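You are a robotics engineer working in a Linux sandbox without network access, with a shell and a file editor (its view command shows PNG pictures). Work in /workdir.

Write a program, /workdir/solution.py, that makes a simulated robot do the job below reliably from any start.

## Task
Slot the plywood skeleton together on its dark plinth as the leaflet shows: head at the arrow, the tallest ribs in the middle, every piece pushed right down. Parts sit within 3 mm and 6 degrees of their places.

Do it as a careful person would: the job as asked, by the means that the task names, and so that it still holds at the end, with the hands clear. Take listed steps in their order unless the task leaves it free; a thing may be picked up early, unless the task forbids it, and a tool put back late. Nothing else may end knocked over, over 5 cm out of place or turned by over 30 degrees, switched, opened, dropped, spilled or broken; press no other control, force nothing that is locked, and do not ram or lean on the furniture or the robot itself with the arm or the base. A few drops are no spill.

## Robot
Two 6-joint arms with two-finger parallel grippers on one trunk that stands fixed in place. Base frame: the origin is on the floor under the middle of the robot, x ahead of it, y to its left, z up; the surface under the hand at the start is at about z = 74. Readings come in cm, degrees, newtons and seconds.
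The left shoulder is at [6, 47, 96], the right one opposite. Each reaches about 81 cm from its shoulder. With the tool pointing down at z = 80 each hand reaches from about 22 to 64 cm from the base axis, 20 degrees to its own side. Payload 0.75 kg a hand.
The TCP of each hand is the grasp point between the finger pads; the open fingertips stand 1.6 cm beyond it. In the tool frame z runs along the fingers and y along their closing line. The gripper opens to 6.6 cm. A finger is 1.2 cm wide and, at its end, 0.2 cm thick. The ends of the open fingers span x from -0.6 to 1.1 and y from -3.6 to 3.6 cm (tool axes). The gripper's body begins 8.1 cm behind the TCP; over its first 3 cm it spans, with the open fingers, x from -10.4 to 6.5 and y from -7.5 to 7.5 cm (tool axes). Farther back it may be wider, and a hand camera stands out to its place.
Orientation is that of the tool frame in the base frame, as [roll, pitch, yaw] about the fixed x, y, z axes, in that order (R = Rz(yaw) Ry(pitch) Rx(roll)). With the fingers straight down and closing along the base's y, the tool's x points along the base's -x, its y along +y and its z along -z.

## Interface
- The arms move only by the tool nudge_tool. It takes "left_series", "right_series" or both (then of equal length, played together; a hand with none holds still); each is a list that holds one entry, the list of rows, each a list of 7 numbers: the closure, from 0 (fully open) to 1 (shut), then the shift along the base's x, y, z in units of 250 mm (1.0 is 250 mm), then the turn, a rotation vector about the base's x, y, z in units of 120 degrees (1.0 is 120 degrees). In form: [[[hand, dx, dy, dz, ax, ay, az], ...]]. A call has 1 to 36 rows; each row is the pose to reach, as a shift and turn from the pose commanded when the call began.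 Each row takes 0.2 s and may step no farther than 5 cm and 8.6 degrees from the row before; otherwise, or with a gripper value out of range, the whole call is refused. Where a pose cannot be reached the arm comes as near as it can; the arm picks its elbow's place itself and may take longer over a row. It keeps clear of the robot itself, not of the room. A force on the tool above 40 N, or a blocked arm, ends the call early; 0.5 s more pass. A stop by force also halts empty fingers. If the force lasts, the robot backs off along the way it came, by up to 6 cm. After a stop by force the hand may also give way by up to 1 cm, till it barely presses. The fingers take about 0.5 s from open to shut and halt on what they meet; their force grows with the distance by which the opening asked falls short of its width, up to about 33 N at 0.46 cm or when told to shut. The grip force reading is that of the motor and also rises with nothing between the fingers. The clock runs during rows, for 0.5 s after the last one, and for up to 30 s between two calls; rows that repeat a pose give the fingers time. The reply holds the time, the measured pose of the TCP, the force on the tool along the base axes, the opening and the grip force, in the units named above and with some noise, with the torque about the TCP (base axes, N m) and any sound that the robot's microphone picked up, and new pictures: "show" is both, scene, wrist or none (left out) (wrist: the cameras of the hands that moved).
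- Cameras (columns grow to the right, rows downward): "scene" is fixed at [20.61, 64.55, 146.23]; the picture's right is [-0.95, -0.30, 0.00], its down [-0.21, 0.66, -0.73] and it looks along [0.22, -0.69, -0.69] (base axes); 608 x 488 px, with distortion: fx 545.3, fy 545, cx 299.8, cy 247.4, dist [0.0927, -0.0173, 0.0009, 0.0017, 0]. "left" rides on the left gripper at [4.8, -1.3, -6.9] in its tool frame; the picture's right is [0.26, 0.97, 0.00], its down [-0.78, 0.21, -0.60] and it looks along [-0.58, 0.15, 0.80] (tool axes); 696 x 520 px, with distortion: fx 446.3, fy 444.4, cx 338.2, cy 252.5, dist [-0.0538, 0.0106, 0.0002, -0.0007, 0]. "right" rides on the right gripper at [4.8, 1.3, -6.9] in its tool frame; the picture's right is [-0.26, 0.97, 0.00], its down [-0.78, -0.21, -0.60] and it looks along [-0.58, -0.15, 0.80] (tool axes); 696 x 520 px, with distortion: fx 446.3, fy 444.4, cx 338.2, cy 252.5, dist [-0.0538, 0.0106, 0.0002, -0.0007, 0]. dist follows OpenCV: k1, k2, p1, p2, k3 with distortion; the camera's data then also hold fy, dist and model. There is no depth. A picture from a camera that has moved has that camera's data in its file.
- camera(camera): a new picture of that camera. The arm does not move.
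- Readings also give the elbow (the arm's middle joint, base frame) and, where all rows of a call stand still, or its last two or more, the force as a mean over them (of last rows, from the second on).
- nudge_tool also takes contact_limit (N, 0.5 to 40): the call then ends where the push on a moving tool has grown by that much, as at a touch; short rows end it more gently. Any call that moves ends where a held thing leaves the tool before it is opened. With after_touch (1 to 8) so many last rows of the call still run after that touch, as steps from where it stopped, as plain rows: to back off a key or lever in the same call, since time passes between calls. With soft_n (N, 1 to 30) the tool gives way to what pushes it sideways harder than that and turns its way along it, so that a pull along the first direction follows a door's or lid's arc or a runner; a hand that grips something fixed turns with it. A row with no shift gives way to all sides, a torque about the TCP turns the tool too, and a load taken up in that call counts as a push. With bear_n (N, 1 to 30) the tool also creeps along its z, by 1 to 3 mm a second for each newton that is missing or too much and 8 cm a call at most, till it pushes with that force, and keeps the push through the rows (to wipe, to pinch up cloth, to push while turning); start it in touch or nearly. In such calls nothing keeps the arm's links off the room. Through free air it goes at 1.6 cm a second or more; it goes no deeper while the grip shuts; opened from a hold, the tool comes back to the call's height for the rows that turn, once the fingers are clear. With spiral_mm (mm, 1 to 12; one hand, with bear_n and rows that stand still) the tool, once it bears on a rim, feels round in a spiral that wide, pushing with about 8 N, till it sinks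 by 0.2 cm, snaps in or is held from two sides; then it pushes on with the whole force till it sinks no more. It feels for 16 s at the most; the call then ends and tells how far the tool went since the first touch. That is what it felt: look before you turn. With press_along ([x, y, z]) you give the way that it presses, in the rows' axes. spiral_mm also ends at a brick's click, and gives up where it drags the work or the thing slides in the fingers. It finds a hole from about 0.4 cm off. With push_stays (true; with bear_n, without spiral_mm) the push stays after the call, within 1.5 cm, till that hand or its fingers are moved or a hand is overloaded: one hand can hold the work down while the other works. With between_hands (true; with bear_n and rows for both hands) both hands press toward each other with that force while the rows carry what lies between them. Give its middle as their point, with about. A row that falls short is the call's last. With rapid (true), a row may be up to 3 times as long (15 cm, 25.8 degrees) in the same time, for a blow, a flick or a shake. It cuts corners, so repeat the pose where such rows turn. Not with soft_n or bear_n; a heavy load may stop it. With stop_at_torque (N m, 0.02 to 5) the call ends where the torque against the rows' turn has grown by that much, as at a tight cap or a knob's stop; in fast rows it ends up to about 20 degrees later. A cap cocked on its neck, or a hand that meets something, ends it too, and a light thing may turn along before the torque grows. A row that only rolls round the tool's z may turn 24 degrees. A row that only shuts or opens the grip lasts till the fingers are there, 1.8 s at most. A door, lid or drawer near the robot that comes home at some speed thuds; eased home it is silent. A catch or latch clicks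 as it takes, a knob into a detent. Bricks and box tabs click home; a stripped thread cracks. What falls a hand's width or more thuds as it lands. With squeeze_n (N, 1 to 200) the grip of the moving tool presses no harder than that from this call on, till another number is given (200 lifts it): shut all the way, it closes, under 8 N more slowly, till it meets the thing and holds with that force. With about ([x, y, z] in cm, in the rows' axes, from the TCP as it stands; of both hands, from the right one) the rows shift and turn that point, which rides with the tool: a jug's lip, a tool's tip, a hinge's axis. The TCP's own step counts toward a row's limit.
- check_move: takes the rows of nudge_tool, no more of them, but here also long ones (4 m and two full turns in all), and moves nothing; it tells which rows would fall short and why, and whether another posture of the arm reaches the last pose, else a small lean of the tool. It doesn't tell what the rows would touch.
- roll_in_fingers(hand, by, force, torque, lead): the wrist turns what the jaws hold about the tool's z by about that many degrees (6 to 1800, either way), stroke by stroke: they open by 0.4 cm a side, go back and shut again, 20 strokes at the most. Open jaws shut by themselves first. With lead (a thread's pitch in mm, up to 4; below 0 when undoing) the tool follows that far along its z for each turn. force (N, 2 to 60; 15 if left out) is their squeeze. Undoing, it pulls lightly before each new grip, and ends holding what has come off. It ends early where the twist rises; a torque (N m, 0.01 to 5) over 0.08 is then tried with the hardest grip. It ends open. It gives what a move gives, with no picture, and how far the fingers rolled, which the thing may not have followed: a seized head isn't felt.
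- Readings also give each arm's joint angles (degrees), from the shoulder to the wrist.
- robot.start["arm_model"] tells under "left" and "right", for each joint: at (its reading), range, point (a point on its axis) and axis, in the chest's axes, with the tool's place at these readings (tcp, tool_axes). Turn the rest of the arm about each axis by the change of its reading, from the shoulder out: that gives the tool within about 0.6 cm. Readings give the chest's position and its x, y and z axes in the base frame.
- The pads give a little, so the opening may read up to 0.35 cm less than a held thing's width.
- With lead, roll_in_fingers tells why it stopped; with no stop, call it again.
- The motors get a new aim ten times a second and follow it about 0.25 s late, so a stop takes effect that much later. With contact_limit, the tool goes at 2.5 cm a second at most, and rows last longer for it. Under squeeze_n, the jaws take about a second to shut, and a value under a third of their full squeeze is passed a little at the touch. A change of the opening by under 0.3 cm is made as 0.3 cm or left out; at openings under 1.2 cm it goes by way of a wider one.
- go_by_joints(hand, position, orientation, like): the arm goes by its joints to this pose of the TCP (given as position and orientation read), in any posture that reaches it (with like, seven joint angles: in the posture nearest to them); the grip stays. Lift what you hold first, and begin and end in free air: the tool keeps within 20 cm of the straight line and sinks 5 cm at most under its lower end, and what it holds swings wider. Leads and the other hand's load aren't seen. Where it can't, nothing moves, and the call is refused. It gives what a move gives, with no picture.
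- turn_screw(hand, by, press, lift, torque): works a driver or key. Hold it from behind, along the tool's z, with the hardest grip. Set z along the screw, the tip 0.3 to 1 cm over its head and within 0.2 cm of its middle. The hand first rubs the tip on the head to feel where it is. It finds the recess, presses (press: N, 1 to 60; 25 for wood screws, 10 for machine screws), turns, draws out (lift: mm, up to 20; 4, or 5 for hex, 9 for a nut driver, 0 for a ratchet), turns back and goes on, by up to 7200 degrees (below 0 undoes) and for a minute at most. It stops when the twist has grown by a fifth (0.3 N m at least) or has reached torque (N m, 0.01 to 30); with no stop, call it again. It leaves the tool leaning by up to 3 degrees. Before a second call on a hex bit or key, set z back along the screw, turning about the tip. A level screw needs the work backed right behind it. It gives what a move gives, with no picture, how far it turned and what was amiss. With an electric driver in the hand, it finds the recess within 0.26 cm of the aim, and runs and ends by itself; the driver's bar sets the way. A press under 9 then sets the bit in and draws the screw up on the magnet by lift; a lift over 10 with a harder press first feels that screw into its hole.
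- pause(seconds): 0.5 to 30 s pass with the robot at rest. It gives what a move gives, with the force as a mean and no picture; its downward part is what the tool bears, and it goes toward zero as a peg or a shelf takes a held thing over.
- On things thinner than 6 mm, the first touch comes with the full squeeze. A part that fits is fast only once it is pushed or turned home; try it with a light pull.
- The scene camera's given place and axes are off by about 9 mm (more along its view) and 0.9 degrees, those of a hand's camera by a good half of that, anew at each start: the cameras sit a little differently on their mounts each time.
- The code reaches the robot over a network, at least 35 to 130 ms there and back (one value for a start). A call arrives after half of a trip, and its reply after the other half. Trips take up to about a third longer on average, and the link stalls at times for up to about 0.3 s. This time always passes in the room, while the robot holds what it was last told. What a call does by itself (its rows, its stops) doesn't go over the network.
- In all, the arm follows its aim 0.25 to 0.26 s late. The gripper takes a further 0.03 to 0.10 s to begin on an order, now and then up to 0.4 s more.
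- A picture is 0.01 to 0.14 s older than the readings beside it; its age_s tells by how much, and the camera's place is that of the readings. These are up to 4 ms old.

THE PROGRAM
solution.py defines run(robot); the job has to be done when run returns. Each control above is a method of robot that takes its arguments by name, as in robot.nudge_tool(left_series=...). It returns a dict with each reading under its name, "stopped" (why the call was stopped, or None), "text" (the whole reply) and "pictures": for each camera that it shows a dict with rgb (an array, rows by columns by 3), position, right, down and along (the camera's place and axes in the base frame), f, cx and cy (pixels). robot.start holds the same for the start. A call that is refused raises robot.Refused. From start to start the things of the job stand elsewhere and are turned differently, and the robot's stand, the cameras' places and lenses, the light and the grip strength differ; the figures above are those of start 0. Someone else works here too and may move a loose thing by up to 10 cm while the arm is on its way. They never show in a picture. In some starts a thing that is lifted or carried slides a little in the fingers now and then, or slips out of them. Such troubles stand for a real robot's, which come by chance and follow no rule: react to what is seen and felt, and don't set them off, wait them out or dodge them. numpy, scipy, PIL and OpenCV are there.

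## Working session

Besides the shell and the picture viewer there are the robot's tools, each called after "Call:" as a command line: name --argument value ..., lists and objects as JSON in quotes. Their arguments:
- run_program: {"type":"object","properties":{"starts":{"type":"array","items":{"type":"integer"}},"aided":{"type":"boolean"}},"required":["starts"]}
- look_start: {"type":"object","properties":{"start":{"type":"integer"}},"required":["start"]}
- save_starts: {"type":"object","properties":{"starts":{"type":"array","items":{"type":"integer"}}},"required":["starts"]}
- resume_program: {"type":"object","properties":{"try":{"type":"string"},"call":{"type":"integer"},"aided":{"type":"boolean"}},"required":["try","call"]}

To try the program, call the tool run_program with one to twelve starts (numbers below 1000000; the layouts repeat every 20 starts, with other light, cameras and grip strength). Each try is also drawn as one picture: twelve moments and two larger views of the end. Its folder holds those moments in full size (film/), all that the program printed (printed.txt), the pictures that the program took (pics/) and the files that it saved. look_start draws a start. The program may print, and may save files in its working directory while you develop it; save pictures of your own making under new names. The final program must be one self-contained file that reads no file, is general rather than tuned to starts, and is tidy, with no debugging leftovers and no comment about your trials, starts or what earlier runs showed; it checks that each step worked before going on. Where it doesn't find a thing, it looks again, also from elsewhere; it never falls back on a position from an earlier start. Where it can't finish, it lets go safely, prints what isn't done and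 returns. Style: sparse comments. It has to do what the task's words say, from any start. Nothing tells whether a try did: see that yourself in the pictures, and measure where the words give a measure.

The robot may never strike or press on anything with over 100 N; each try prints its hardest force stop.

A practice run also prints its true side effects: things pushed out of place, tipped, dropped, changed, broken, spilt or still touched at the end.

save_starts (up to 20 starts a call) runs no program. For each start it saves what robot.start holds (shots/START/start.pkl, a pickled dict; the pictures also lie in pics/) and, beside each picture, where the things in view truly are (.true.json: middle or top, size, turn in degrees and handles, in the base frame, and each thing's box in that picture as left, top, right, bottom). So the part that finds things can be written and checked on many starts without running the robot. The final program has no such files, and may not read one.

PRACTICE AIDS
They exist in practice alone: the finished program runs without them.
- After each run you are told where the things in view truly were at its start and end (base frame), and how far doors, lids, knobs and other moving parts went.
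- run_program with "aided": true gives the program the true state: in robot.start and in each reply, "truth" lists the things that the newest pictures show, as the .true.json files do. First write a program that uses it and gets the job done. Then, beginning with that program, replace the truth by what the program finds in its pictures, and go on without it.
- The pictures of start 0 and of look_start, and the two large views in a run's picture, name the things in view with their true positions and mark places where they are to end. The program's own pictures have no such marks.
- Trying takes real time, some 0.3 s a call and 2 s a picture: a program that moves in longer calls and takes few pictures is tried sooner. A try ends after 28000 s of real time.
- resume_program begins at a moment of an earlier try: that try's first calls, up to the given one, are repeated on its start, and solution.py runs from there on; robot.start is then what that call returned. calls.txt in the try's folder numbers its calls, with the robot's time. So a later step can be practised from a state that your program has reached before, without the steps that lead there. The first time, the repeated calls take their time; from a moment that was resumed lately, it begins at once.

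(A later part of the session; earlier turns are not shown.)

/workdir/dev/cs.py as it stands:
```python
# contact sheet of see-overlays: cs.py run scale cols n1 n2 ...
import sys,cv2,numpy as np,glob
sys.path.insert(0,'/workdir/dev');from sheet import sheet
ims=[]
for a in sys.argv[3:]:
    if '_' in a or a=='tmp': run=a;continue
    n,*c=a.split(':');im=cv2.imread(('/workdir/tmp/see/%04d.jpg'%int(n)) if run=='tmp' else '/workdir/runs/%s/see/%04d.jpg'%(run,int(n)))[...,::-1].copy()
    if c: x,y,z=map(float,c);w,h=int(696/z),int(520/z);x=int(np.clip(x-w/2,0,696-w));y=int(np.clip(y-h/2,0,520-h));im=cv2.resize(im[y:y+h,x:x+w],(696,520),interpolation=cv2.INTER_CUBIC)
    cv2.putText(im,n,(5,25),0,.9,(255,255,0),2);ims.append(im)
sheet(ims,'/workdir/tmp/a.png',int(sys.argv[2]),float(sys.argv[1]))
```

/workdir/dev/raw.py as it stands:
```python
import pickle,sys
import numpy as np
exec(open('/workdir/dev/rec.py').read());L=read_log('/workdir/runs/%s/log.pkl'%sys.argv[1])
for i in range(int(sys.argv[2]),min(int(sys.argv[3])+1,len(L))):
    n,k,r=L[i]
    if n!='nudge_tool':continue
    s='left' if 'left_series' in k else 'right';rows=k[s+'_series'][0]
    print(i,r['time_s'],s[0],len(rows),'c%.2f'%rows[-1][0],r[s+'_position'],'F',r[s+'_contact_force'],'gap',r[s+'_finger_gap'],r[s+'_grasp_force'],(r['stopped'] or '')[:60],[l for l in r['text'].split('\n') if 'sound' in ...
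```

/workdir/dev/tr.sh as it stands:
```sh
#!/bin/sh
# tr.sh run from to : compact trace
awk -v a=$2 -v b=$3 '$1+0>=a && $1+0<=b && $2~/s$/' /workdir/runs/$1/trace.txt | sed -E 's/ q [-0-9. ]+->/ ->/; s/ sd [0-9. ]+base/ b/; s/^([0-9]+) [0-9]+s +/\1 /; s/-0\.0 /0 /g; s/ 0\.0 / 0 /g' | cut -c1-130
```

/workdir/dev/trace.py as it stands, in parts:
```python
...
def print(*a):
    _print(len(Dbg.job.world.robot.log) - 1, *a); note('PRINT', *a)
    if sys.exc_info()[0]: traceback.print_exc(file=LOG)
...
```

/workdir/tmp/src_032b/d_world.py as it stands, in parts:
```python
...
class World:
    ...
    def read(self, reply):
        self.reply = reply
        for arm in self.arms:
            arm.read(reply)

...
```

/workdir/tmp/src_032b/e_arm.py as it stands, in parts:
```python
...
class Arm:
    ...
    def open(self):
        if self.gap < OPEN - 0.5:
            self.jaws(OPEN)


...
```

View /workdir/runs/036_start14/film.png

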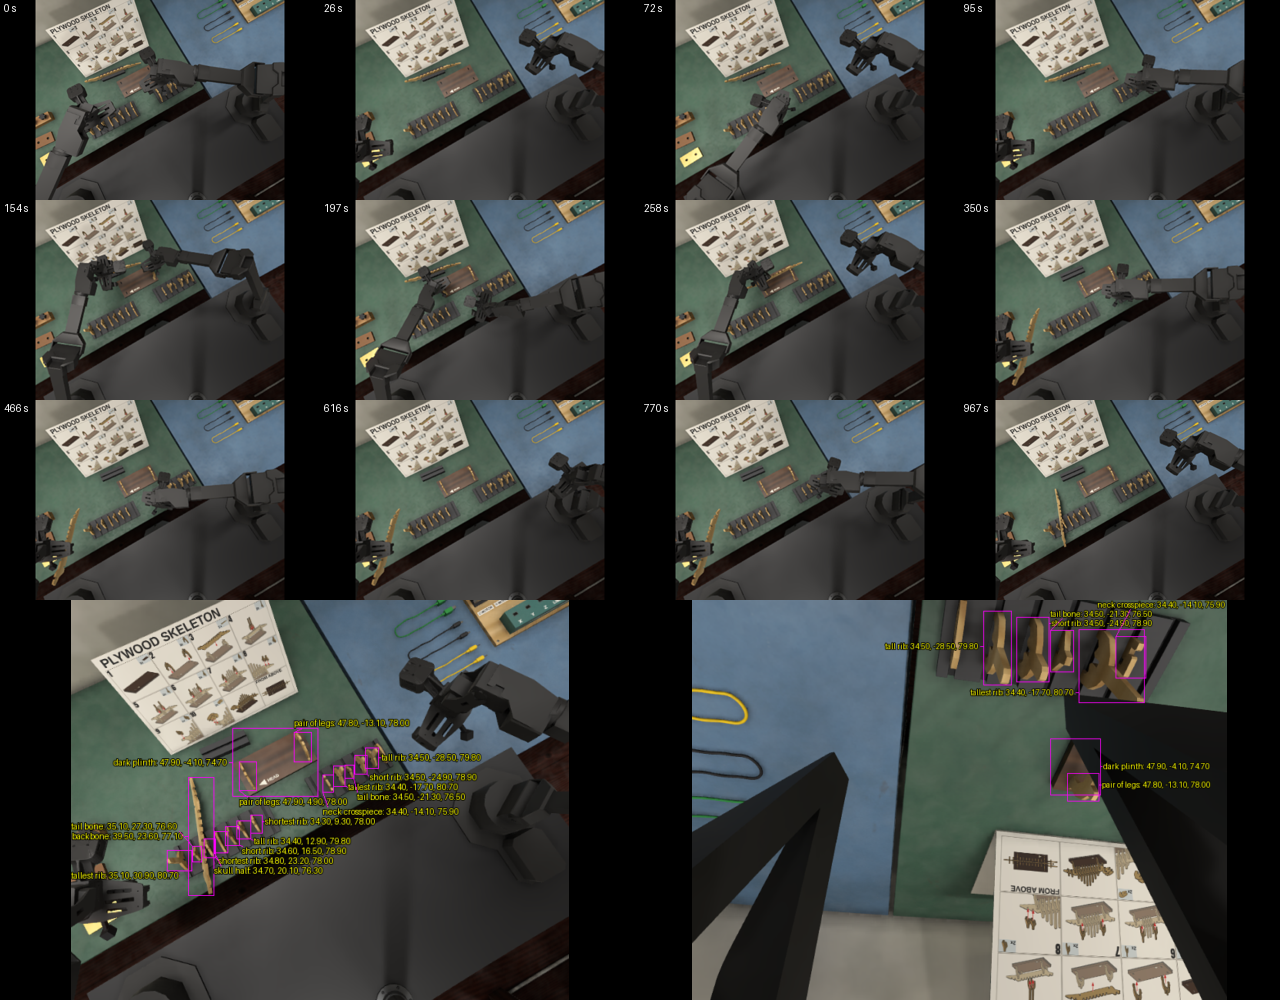

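```bash
cd /workdir && cp -r src tmp/src_036 && cat dev/ed.py && cat dev/trace.py && cat dev/dump.py && cat dev/x_drop.py
```

```text
def sub(f,a,b,n=1):
    f='/workdir/src/'+f if '/' not in f else f
    s=open(f).read();assert s.count(a)>=1,(f,a);assert n==0 or s.count(a)==1,('many',f,a);open(f,'w').write(s.replace(a,b))
def between(f,a,b,new):
    f='/workdir/src/'+f if '/' not in f else f
    s=open(f).read();i=s.index(a);j=s.index(b,i) if b else len(s);open(f,'w').write(s[:i]+new+s[j:])


# ---- dev tracing
LOG = open('trace.txt', 'w', buffering=1) if os.getcwd() != '/workdir' else open('/workdir/tmp/trace.txt', 'w', buffering=1)
SEE = 'see' if os.getcwd() != '/workdir' else '/workdir/tmp/see'
os.makedirs(SEE, exist_ok=True)
_sf = open('states.pkl' if os.getcwd() != '/workdir' else os.devnull, 'wb')
class Dbg: move = None; n = 0; job = None; skip = 0; tries = []; hook = None; last = 0
def F(v, k=2): return ' '.join('%.*f' % (k, x) for x in np.ravel(v))
def E6(e): return F(e[:3] * 10, 1) + ' |' + F(e[3:], 1)
def note(*a):
    w = Dbg.job.world
    LOG.write(' '.join(map(str, ('%d %.0fs' % (len(w.robot.log) - 1, w.reply['time_s']), *a))) + '\n')
_print = print
def print(*a):
    _print(len(Dbg.job.world.robot.log) - 1, *a); note('PRINT', *a)
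    if sys.exc_info()[0]: traceback.print_exc(file=LOG)
def _overlay(world, view, point=None):
    scene = world.known(); world.draw(view, scene); C = inv(view.arm.camera.pose())
    im = (255 * (view.rgb / 255.) ** .75).astype(np.uint8)
    for i, b in enumerate(scene):
        M = C @ b.pose(); P = view.samples(b.shape, M, i, 5)[0]
        for x, y in np.round(view.pixels(apply(M, P))).astype(int): im[y, x] = (0, 255, 255) if b.shape.colour == 'wood' else (255, 0, 255)
    return im[::-1, ::-1, ::-1]
def wrap(cls, name=None):
    def deco(f):
        if name is None: old = globals()[cls]; globals()[cls] = lambda *a, **k: f(old, *a, **k)
        else: old = getattr(cls, name); setattr(cls, name, lambda *a, **k: f(old, *a, **k))
    return deco
AB = lambda n: {'tallest rib': 'A', 'tall rib': 'B', 'short rib': 'C', 'shortest rib': 'D'}.get(n, n[0])
def show(m):
    L = m.grip.held
    return '%s %s w%.1f(%.1f,%.1f)t%.0f c%.1f' % (m.part.name, m.arm.side[0].upper(), m.grip.width, L[0, 3], L[2, 3], -np.arcsin(L[2, 0]) / RAD, m.cost)
def _doubt(w, part, base, seat):
    H = adjoint(shift(*-seat)) @ w.relative(part, base); return np.sqrt(np.diag(H @ w.P @ H.T))
@wrap(Job, '__init__')
def _(old, job, robot):
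    Dbg.job = job; old(job, robot)
    if RESUME:
        S = [s for s in read_states(RESUME[0]) if s['n'] == RESUME[1] and s['tag'] != 'see'][0]
        _restore(job, S, robot.now); Dbg.skip = 2 * (S['tag'] == 'plan')
@wrap('see')
def _(old, arm, base, *more):
    job = Dbg.job; _dump(job, _sf, 'see'); s = old(arm, base, *more); m = Dbg.move; n = len(job.world.robot.log) - 1
    cv2.imwrite('%s/%04d.jpg' % (SEE, n), _overlay(job.world, arm.view), [1, 88])
    e = ''
    if m and m.place and base is m.place.base and (m.part.root() is base or m.part.parent is m.arm): e = ' err ' + E6(m.place.error(m.part)) + (' sunk %.1f' % (10 * (inv(m.place.pose()) @ base.pose() @ m.place.nominal)[2, 3]) if m.place.overhangs else '') + ' sd ' + F(_doubt(job.world, m.part, base, m.place.seat)[:3] * 10, 1) + ' base ' + F(base.local()[:2, 3]) + ' %.1f' % heading(base.local())
    note(' see', arm.side[0], ''.join('-' if v is None else 'X' if v == 0 else str(min(int(v * 10), 9)) for v in s.values()) + e)
    return s
@wrap('pick')
def _(old, m, *a):
    Dbg.move = None; note('PICK', show(m)); old(m, *a); note(' gap %.2f' % m.arm.gap, E6(untwist(m.part.local() @ m.grip.held)))
    if Dbg.hook: Dbg.hook(m)
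@wrap('hand_over')
def _(old, giver, choices):
    Dbg.move = None; note('HANDOVER'); m = old(giver, choices); note(' took', show(m), 'gap %.2f' % m.arm.gap, E6(untwist(m.part.local() @ m.grip.held))); return m
@wrap('find_stray')
def _(old, world, views, part, *a):
    r = old(world, views, part, *a); T = part.pose(); note(' find_stray', part.name, r, F(apply(T, (0, 0, part.shape.height / 2))) + ' n ' + F(T[:3, 1]) + ' up ' + F(T[:3, 2]) if r else ''); return r
@wrap('plan')
def _(old, *a): Dbg.move = None; _dump(Dbg.job, _sf, 'plan'); return old(*a)
@wrap(Job, 'put_back')
def _(old, job):
    if Dbg.skip: Dbg.skip -= 1; return
    Dbg.move = None
    if any(a.load() for a in job.world.arms) or Dbg.last != len(job.world.robot.log): _dump(job, _sf, 'stow'); note('STOW')
    Dbg.last = len(job.world.robot.log); old(job)
@wrap(Job, 'take_stock')
def _(old, job, stray):
    if Dbg.skip: Dbg.skip -= 1; return
    Dbg.move = None; _dump(job, _sf, 'stock'); note('STOCK'); old(job, stray)
    note(' racks', [''.join(AB(p.name) + ('' if p.name[:2] != 'sk' else '+-'[int((job.plinth.pose()[:3, 1] @ p.pose()[:3, 0]) < 0)]) for p in sorted((p for p in job.parts if p.parent is r), key=lambda p: abs(p.pose()[1, 3] - job.plinth.pose()[1, 3]))) for r in job.racks], [a.mount_found for a in job.world.arms])
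@wrap('name_parts')
def _(old, world, views, racks, parts):
    _dump(Dbg.job, _sf, 'name'); votes, table = old(world, views, racks, parts); names = np.array([p.name for p in parts])
    r, c = linear_sum_assignment(-votes.T); base = votes.T[r, c].sum(); m = []
    for g, k in zip(r, c):
        V = votes.copy(); V[names == names[k], g] = -999; a, b = linear_sum_assignment(-V.T); m.append(base - V.T[a, b].sum())
    note(' names views', len(views), 'margin', np.sort(m)[:3].astype(int), 'least', np.sort(votes.T[r, c])[:3].astype(int))
@wrap(Job, 'check')
def _(old, job, views):
    _dump(job, _sf, 'check'); f = old(job, views); P = [p for p in job.places if p.part]
    if P:
        E = np.array([untwist(about(-p.seat, inv(job.plinth.pose() @ p.nominal) @ p.part.pose())) for p in P]); note('CHECK faults', [p.name for p in f], 'worst', E6(abs(E).max(0)), 'at', abs(E).argmax(0))
        for i, v in enumerate(recalled(job.world, views)): cv2.imwrite('%s/%04d.jpg' % (SEE, 9000 + i), _overlay(job.world, v), [1, 88])
    return f
@wrap(Fitting, 'run')
def _(old, f):
    m = Dbg.move = f.move; note('PUT', m.place.base.name, F(m.place.nominal[:2, 3], 1)); Dbg.tries.append([AB(m.part.name), 0]); old(f)
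@wrap(Fitting, 'hover')
def _(old, f): Dbg.tries[-1][1] += 1; old(f)
@wrap(Fitting, 'lower')
def _(old, f, lift, *a):
    if lift == 1.75 and f.error()[2] < 1.6: Dbg.tries[-1][0] += "'"
    old(f, lift, *a)
@wrap('find_at')
def _(old, world, views, part, *a):
    r = old(world, views, part, *a); r and note(' find_at', part.name, r); return r
@wrap(Arm, 'glide')
def _(old, arm, path, *a, **k):
    ways = old(arm, path, *a, **k); m = Dbg.move
    if m and m.place and m.arm is arm and m.part.parent is arm:
        note('  mv%d lag %s q %s -> %s' % (len(path), F(offset(arm.hand(path[-1])[0], arm.pose())[:3] * 10, 1), F(arm.q - path[-1], 1), E6(m.place.error(m.part))))
    return ways
@wrap('take_vantage')
def _(old, arm, poses):
    r = old(arm, poses)
    if not r: note(' vantage none of', len(poses)); return r
    C = r[0] @ arm.camera.local(); d = (C @ turn(z=-90) @ turn(y=7))[:3, 2]; m = Dbg.move
    note(' vantage yaw %.0f dip %.0f dist %.0f of %d' % (np.arctan2(d[1], d[0]) / RAD, -np.arcsin(d[2]) / RAD, norm(C[:3, 3] - m.place.pose()[:3, 3]) if m else 0, len(poses))); return r
_run = run
def run(robot):
    t = time.time(); now = robot.start
    robot = Recorder(robot, *(REPLAY or (RESUME and (f'/workdir/runs/{RESUME[0]}/log.pkl', RESUME[1]))))
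    if RESUME:
        for e in robot.old[1:]: robot.log.append(e)
        robot.now = next(e[2] for e in robot.old[::-1] if 'left_position' in e[2])
    try: _run(robot)
    except Exception: _print(traceback.format_exc().splitlines()[-1]); traceback.print_exc(file=LOG)
    finally: _print('real %.0f cpu %.0f' % (time.time() - t, time.process_time()), ' '.join('%s%d' % tuple(x) for x in Dbg.tries))
import sys
REPLAY = RESUME = ()

ARMSTATE = ('aim', 'aim_doubt', 'opening', 'mount_found', 'q')
def _every(job): w = job.world; return w.bodies + [w.table] + w.arms + [a.camera for a in w.arms]
def _dump(job, f, tag):
    w = job.world; every = _every(job); m = Dbg.move
    pickle.dump(dict(n=len(w.robot.log) - 1, tag=tag, x=w.x, P=w.P if tag != 'see' else w.P.astype(np.float32),
                     links=[(None if b.parent is None else every.index(b.parent), b.base, len(getattr(b.shape, 'grooves', []))) for b in w.bodies],
                     seated=[None if p.part is None else w.bodies.index(p.part) for p in job.places], arms=[{k: getattr(a, k) for k in ARMSTATE} for a in w.arms],
                     move=m and (w.bodies.index(m.part), m.arm.side)), f); f.flush()
def read_states(run):
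    out = []
    with open(f'/workdir/runs/{run}/states.pkl', 'rb') as f:
        try:
            while True: out.append(pickle.load(f))
        except EOFError: return out
def _restore(job, S, reply):
    w = job.world; every = _every(job)
    for b, (par, base, g) in zip(w.bodies, S['links']):
        b.parent, b.base = None if par is None else every[par], base
        if b.name == 'rack': b.shape = rack(g)
    for a, d in zip(w.arms, S['arms']): a.__dict__.update(d)
    w.read(reply)
    w.x = S['x'].copy(); P = S['P'].astype(float); e, V = np.linalg.eigh((P + P.T) / 2); w.P = (V * np.maximum(e, 0)) @ V.T
    for p, i in zip(job.places, S['seated']): p.part = None if i is None else w.bodies[i]
    job.held = S['move'] and w.bodies[S['move'][0]]
@wrap(Fitting, 'arrive')
def _(old, f):
    if not hasattr(Dbg, 'rnd'):
        Dbg.rnd = np.random.default_rng(int(os.getcwd().split('start')[-1]) + SALT); Dbg.drops = set(Dbg.rnd.choice(16, DROPS, replace=False))
    k = sum(bool(p.part) for p in Dbg.job.places)
    if k not in Dbg.drops: return old(f)
    Dbg.drops.remove(k); arm = f.arm
    above = first_free(arm, [f.hand(f.lead + h, *f.slant) for h in np.arange(1.5, 30)], Room(arm, alone=True), arm.cloud(), 0.9)
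    make_way(arm, [above]); path = free_way(arm, above); n = int(len(path) * Dbg.rnd.uniform(0, 1))
    if n: arm.glide(path[:n])
    print('TESTDROP', f.part.name, F(f.part.pose()[:3, 3], 0))
    arm.jaws(arm.gap + 1.2); arm.play([arm.aim] * 3); arm.jaws(0)
    raise Trouble('test drop stayed in the fingers')
```

```bash
cd /workdir && cat > tmp/sup.py <<'E'
import glob,re,collections
C=collections.Counter()
for f in sorted(glob.glob('runs/03[0-6]*/trace.txt')+glob.glob('runs/026*/trace.txt')):
    L=open(f).read().splitlines();name=None;put=None
    for i,l in enumerate(L):
        if ' PICK ' in l: name=l.split(' PICK ')[1].split(' w')[0][:-2]
        if ' PUT ' in l: put=l.split(' PUT ')[1].split()[0]
        if ' vantage yaw' in l and put=='plinth' and name!='pair of legs' and i+2<len(L) and ' see ' in L[i+1] and ' see ' in L[i+2]:
            a,b=L[i+1].split()[4],L[i+2].split()[4]
            idx=[1,2] if name=='backbone' else [-2] if name=='skull half' else [1]
            if name=='skull half':
                idx=[14] if len(a)>=16 else []
            bad=any(b[k]=='X' and a[k] in 'X-' for k in idx)
            C[name,bad]+=1
            if bad: print(f,L[i+1][:60],L[i+2][:60])
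print(C)
E
python tmp/sup.py
```

```text
runs/031_start79/trace.txt 604 1070s  see l 97-9---98--9--XX9 err -2.0 0.6 25.5 |0.9 -0 605 1070s  see r 97-9979878-8--XX8 err -1.6 0.8 25.6 |0.6 -1
runs/031_start79/trace.txt 623 1092s  see l 96-8---97--8--XX8 err 1.9 0.9 33.0 |0.5 -8. 624 1092s  see r 97-6889869-8--X68 err 3.0 1.3 27.3 |0.4 -8.
runs/036_start11/trace.txt 149 350s  see l 9X-7 err -3.2 5.2 34.3 |0.3 3.2 1.3 sd 1.4 0 150 350s  see r 9X87 err -3.6 5.2 34.6 |0.3 3.3 1.5 sd 0.1 0
runs/036_start11/trace.txt 171 374s  see l 99-6 err 1.4 0.8 33.6 |0.2 -7.9 -0.2 sd 0.8  172 374s  see r 99X7 err 0.9 1.0 33.6 |0.2 -7.9 -0.3 sd 0.2 
runs/036_start11/trace.txt 601 1221s  see r 9--7 err 1.7 0.6 40.7 |-0.2 -0.5 -0.3 sd 0. 602 1221s  see l 99X9 err 1.3 0.2 40.6 |-0.1 -0.6 -0.3 sd 0.
runs/036_start9/trace.txt 309 619s  see r 9--XX-8 err 2.5 -0.7 51.6 |-3.2 0.7 -0.5 sd  310 619s  see l 9XXXXX8 err 2.6 -0.4 51.5 |-3.3 0.7 -0.4 sd 
runs/036_start9/trace.txt 312 622s  see r 9--X--8 err 2.4 -0.4 51.6 |-3.2 0.7 -0.5 sd  313 622s  see l 9XXXXX9 err 2.3 -0.2 51.7 |-3.2 0.7 -0.3 sd 
runs/036_start9/trace.txt 315 628s  see r 9X-X--8 err 0.0 -2.3 42.2 |-4.1 1.3 -0.0 sd  316 628s  see l 9XX9XX6 err -0.1 -2.8 42.0 |-4.2 1.3 -0.0 sd
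runs/036_start9/trace.txt 385 786s  see r 9X--X8 err -0.1 -0.9 44.4 |-0.2 0.0 -0.2 sd  386 786s  see l 9XX9X8 err 0.4 -0.6 42.8 |-0.2 -0.1 -0.2 sd 
runs/036_start9/trace.txt 388 792s  see r 9X--X8 err 0.6 -0.7 44.1 |-0.1 -0.2 -0.3 sd  389 792s  see l 9XX9X9 err 1.3 -0.9 43.3 |-0.1 -0.2 -0.2 sd 
Counter({('tall rib', False): 84, ('tallest rib', False): 78, ('shortest rib', False): 69, ('short rib', False): 68, ('tail bone', False): 66, ('skull half', False): 66, ('backbone', False): 39, ('neck crosspiece', False): 32, ('backbone', True): 3, ('tall rib', True): 3, ('skull half', True): 2, ('tallest rib', True): 2})
```

```bash
cd /workdir && cat runs/036_start9/printed.txt | cut -c1-150; dev/tr.sh 036_start9 296 420 | grep -v ' mv' | cut -c1-140; python dev/cs.py 0.6 3 036_start9 310 313 316 386 389 031_start79 605
```

```text
212 TESTDROP tall rib 46 -18 85
215 Trouble: the tall rib slipped out of the fingers.
316 Trouble: the tall rib or its place does not show where it should.
456 Trouble: the tall rib does not sit in its place.
798 TESTDROP neck crosspiece 45 -2 86
801 Trouble: the neck crosspiece slipped out of the fingers.
924 TESTDROP skull half 35 -2 79
927 Trouble: the skull half slipped out of the fingers.
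1030 The skeleton is complete.
real 1985 cpu 412 p1 p1 b1 A1 A1 A1 B0 B1 B0 B1 A2 B1 B1 C1 C'1 D1 D1 D1 t1 t1 t1 n0 n1 s1 s0 s1
297 see r 99998-88 err 1.3 -0.4 -0.3 |-0.5 0.3 0.3 b 33.80 10.64 -1.2
297 PICK tall rib R w1.4(0.0,7.1)t25 c1.1
300 see r 98999-99
305 gap 1.32 -1.0 0 -0.4 |0 -0.2 -0.0
305 PUT plinth 3.0 0.0
308 vantage yaw -37 dip 28 dist 29 of 8
309 see r 9--XX-8 err 2.5 -0.7 51.6 |-3.2 0.7 -0.5 b 47.65 -13.49 -99.0
310 see l 9XXXXX8 err 2.6 -0.4 51.5 |-3.3 0.7 -0.4 b 47.63 -13.52 -99.1
311 vantage yaw -37 dip 28 dist 29 of 8
312 see r 9--X--8 err 2.4 -0.4 51.6 |-3.2 0.7 -0.5 b 47.63 -13.51 -99.1
313 see l 9XXXXX9 err 2.3 -0.2 51.7 |-3.2 0.7 -0.3 b 47.64 -13.53 -99.2
314 vantage yaw -77 dip 28 dist 29 of 8
315 see r 9X-X--8 err 0 -2.3 42.2 |-4.1 1.3 0 b 47.62 -13.55 -99.2
316 see l 9XX9XX6 err -0.1 -2.8 42.0 |-4.2 1.3 0 b 47.63 -13.49 -99.1
316 PRINT Trouble: the tall rib or its place does not show where it should.
316 STOW
317 PUT rack 0 10.8
319 vantage yaw -85 dip 42 dist 28 of 17
320 see r 9----8 err -0.5 0.5 23.2 |9.8 -0.3 0 b 31.83 -20.47 -1.4
321 see l 99---9 err -0.6 0.4 23.5 |9.7 -0.2 -0.1 b 31.84 -20.52 -1.3
323 see r 9----8 err 0.7 2.2 13.0 |10.2 -0.1 0.1 b 31.84 -20.51 -1.3
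324 see l 99---9 err 0.8 2.2 12.9 |10.1 -0.1 0.1 b 31.82 -20.51 -1.3
327 see r 9----8 err 1.3 -0.5 7.8 |11.3 -0.4 -0.1 b 31.84 -20.48 -1.2
328 see l 99---8 err 1.5 -0.4 7.6 |11.2 -0.2 0.1 b 31.85 -20.48 -1.3
330 see r 9----8 err 1.1 0.4 0.1 |1.6 -0.2 -0.3 b 31.87 -20.50 -1.3
331 see l 99---8 err 1.2 0.6 -0.2 |1.5 -0.2 -0.2 b 31.83 -20.48 -1.4
335 see l 999--8 err 1.2 0.1 0.1 |-0.5 0 -0.2 b 31.84 -20.49 -1.3
335 STOCK
358 CHECK faults ['pair of legs', 'pair of legs', 'backbone', 'tallest rib'] worst 15.1 3.9 6.1 |3.0 2.2 6.2 at [1 2 0 3 2 3]
358 find_at tallest rib True
374 names views 17 margin [152 152 170] least [149 160 183]
374 racks ['nBtCs+', 'DBCs+Dt'] [np.float64(0.9848484848484849), np.float64(0.9852941176470589)]
374 STOW
374 PICK tallest rib R w1.4(0.0,10.7)t0 c2.1
376 see r 9X-XX8
382 gap 1.22 -0.3 0 -1.7 |0.0 -0.1 0.0
382 PUT plinth -1.0 0.0
384 vantage yaw -55 dip 28 dist 29 of 8
385 see r 9X--X8 err -0.1 -0.9 44.4 |-0.2 0 -0.2 b 47.62 -13.49 -99.1
386 see l 9XX9X8 err 0.4 -0.6 42.8 |-0.2 -0.1 -0.2 b 47.63 -13.52 -99.2
387 vantage yaw -95 dip 28 dist 35 of 8
388 see r 9X--X8 err 0.6 -0.7 44.1 |-0.1 -0.2 -0.3 b 47.66 -13.56 -99.1
389 see l 9XX9X9 err 1.3 -0.9 43.3 |-0.1 -0.2 -0.2 b 47.64 -13.55 -99.1
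390 vantage yaw -55 dip 28 dist 29 of 8
391 see r 9X--X8 err 1.5 -0.8 44.7 |0.0 -0.3 -0.3 b 47.63 -13.57 -99.1
392 see l 9699X8 err 2.1 -0.9 42.9 |0.0 -0.3 -0.2 b 47.62 -13.56 -99.1
394 see r 9X--X9 err -0.4 -0.6 32.4 |-0.1 -0.1 0 b 47.61 -13.55 -99.1
395 see l 9699X8 err -0.4 -0.6 31.2 |-0.2 -0.2 0 b 47.62 -13.56 -99.1
397 see r 99-899 err 3.1 -1.3 28.8 |-1.7 1.1 -0.2 b 47.60 -13.53 -99.1
398 see l 99X898 err 3.1 -1.0 28.0 |-1.8 0.9 -0.3 b 47.65 -13.53 -99.2
405 vantage yaw -95 dip 28 dist 35 of 8
406 see r 9X-999 err 3.4 -0.6 49.9 |-1.3 -0.5 0 b 47.66 -13.57 -99.2
407 see l 99X988 err 3.7 -0.7 50.0 |-1.2 -0.5 0 b 47.64 -13.55 -99.1
409 see r 98-989 err 0.3 -1.4 34.4 |-0.1 -0.1 -0.2 b 47.64 -13.53 -99.1
410 see l 99X979 err 0.3 -1.3 33.9 |-0.2 -0.1 -0.1 b 47.63 -13.54 -99.1
415 see r 99--99 err -0.6 -3.1 18.1 |0.1 -0.3 -0.3 b 47.64 -13.54 -99.1
416 see l 99X989 err -0.5 -2.8 17.1 |0 -0.2 -0.2 b 47.63 -13.53 -99.1
```

View /workdir/tmp/a.png

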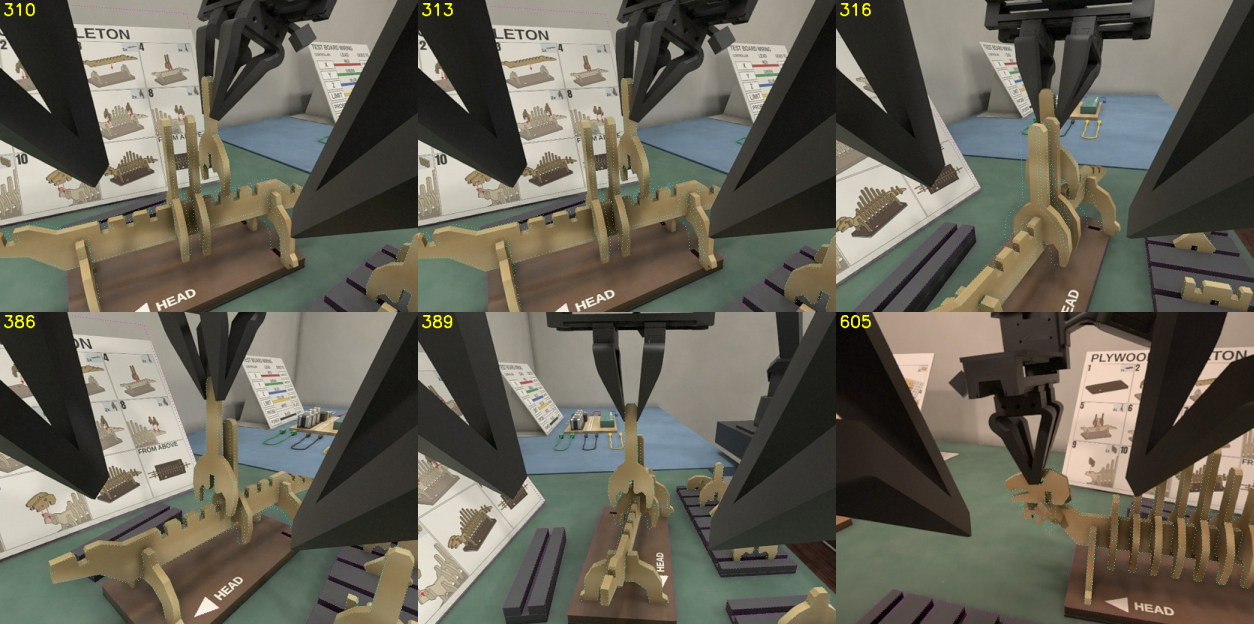

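```bash
cd /workdir && dev/tr.sh 036_start9 195 298 | grep -v ' mv' | cut -c1-140; python dev/raw.py 036_start9 297 308 | cut -c1-200; ls runs/036_start9/see | awk '$1+0>205 && $1+0<310' | tr '\n' ' '
```

```text
195 see r 98--88 err -0.3 0.2 17.0 |0 -0.2 0.1 b 47.64 -13.54 -99.1
196 see l 999998 err -0.4 0.1 16.9 |0 -0.2 0.1 b 47.63 -13.51 -99.1
198 see r 98--98 err 0 -0.2 0.1 |-0.2 0 0.2 b 47.61 -13.48 -99.1
199 see l 999999 err -0.1 -0.2 0 |-0.3 -0.1 0.1 b 47.64 -13.51 -99.1
203 see l 999989 err -0.2 -0.1 0.2 |0 -0.2 -0.1 b 47.60 -13.53 -99.2
203 PICK tall rib R w1.4(0.0,7.1)t10 c0.2
206 see r 8999-9
211 gap 1.32 0.1 0 -1.4 |0.0 0.1 -0.0
211 PUT plinth 3.0 0.0
212 PRINT TESTDROP tall rib 46 -18 85
215 PRINT Trouble: the tall rib slipped out of the fingers.
215 STOW
216 STOCK
239 CHECK faults [] worst 0.6 0.5 0.1 |0.8 0.2 2.7 at [4 2 2 4 0 4]
257 names views 18 margin [ 2  2 47] least [-209  123  164]
257 find_at tall rib True
257 find_stray tall rib True 42.19 -16.78 76.58 n -0.22 -0.74 0.63 up -0.91 -0.07 -0.40
257 racks ['ntCs+', 'DBCs+Dt'] [np.float64(0.9848484848484849), np.float64(0.9852941176470589)]
257 STOW
257 PICK tall rib R w0.6(1.5,3.6)t90 c2.5
260 see r 8
265 gap 0.51 -1.0 0 -0.3 |0.0 -0.2 0.0
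265 HANDOVER
266 see r 8
270 see l 9
276 took tall rib L w1.4(0.0,7.1)t10 c2.1 gap 1.30 0.7 0 1.4 |0 0.3 -0.0
276 PUT rack 0 -12.6
280 vantage yaw 39 dip 42 dist 34 of 16
281 see l 8---9--8 err -3.0 -2.7 20.6 |-10.0 0.1 0 b 33.75 10.63 -1.3
282 see r 99999989 err -3.0 -2.8 20.6 |-9.9 0.1 -0.1 b 33.78 10.65 -1.2
284 see l 8---8--9 err -0.4 -2.2 14.1 |-10.0 -0.2 0 b 33.79 10.65 -1.2
285 see r 99998-89 err -0.5 -2.2 14.0 |-9.9 -0.1 0 b 33.79 10.65 -1.2
289 see l 9---9--9 err 0.2 0.3 7.6 |-11.1 -0.3 0 b 33.79 10.68 -1.2
290 see r 99999-79 err 0.2 0.3 7.8 |-11.2 -0.2 0 b 33.79 10.65 -1.2
292 see l 8---9--9 err 0.8 -0.7 -0.1 |-2.0 -0.2 0.1 b 33.79 10.68 -1.2
293 see r 99998-69 err 0.9 -0.7 0 |-2.1 -0.2 0.1 b 33.79 10.65 -1.2
297 see r 99998-88 err 1.3 -0.4 -0.3 |-0.5 0.3 0.3 b 33.80 10.64 -1.2
297 PICK tall rib R w1.4(0.0,7.1)t25 c1.1
298 594.9 l 22 c0.69 [30.1, 33.76, 104.85] F [9.7, -6.2, 6.8] gap 2.11 0.1  []
299 599.1 r 18 c0.00 [33.61, -2.28, 86.91] F [2.4, 5.0, 5.3] gap 6.59 0.0  []
301 600.8 r 2 c0.59 [33.6, -2.33, 86.85] F [1.2, 2.8, 4.3] gap 2.7 0.1  []
302 602.4 r 5 c0.59 [33.39, -2.43, 85.42] F [1.7, 3.0, 6.3] gap 2.7 0.1  []
303 604.2 r 6 c0.59 [33.38, -2.47, 82.91] F [3.3, 4.6, 5.8] gap 2.7 0.0  []
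304 605.4 r 2 c1.00 [33.37, -2.48, 82.88] F [1.7, 2.0, 6.7] gap 1.32 29.8  []
305 607.6 r 8 c1.00 [33.44, -2.6, 85.94] F [-2.4, -2.8, -8.3] gap 1.32 28.8  []
306 612.3 r 20 c1.00 [47.25, -16.93, 91.47] F [5.5, 0.6, 13.2] gap 1.32 29.5  []
307 617.2 l 20 c0.69 [34.29, -6.13, 92.55] F [2.4, -3.9, 5.7] gap 2.11 0.0  []
308 619.4 l 2 c0.00 [34.29, -6.13, 92.54] F [-1.4, 6.4, -0.7] gap 6.56 0.0  []
0206.jpg 0260.jpg 0266.jpg 0270.jpg 0281.jpg 0282.jpg 0284.jpg 0285.jpg 0289.jpg 0290.jpg 0292.jpg 0293.jpg 0297.jpg 0300.jpg 0309.jpg 
```

```bash
cd /workdir && python dev/cs.py 0.6 3 036_start9 260 266 270 282 297 300; python dev/raw.py 036_start9 258 270 | cut -c1-200
```

```text
258 513.0 r 21 c0.00 [35.88, -9.19, 95.36] F [-10.4, -19.4, -3.9] gap 6.59 0.0  []
259 517.6 r 20 c0.00 [41.11, -11.84, 82.19] F [-2.3, -2.7, 4.2] gap 6.59 0.1  []
261 519.4 r 2 c0.71 [41.11, -11.84, 82.03] F [-3.4, -6.1, 2.3] gap 1.89 0.2  []
262 521.4 r 7 c0.71 [42.96, -14.52, 79.43] F [10.6, 19.2, -6.5] gap 1.89 0.1  []
263 523.2 r 6 c0.71 [43.74, -16.13, 77.94] F [9.3, 16.7, -6.1] gap 1.89 0.0  []
264 524.4 r 2 c1.00 [43.79, -16.25, 77.85] F [7.5, 14.1, -1.2] gap 0.51 29.1  []
265 526.5 r 8 c1.00 [43.77, -16.35, 80.9] F [10.6, 15.7, -8.7] gap 0.51 29.0  []
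267 537.8 r 21 c1.00 [44.23, -12.03, 98.54] F [7.8, 15.4, -2.4] gap 0.51 29.3  []
268 542.6 r 21 c1.00 [35.29, 0.45, 95.41] F [5.2, 13.5, -6.7] gap 0.51 29.2  []
269 546.2 l 15 c0.00 [33.24, 7.34, 104.18] F [1.7, -0.7, 6.9] gap 6.59 0.0  []
```

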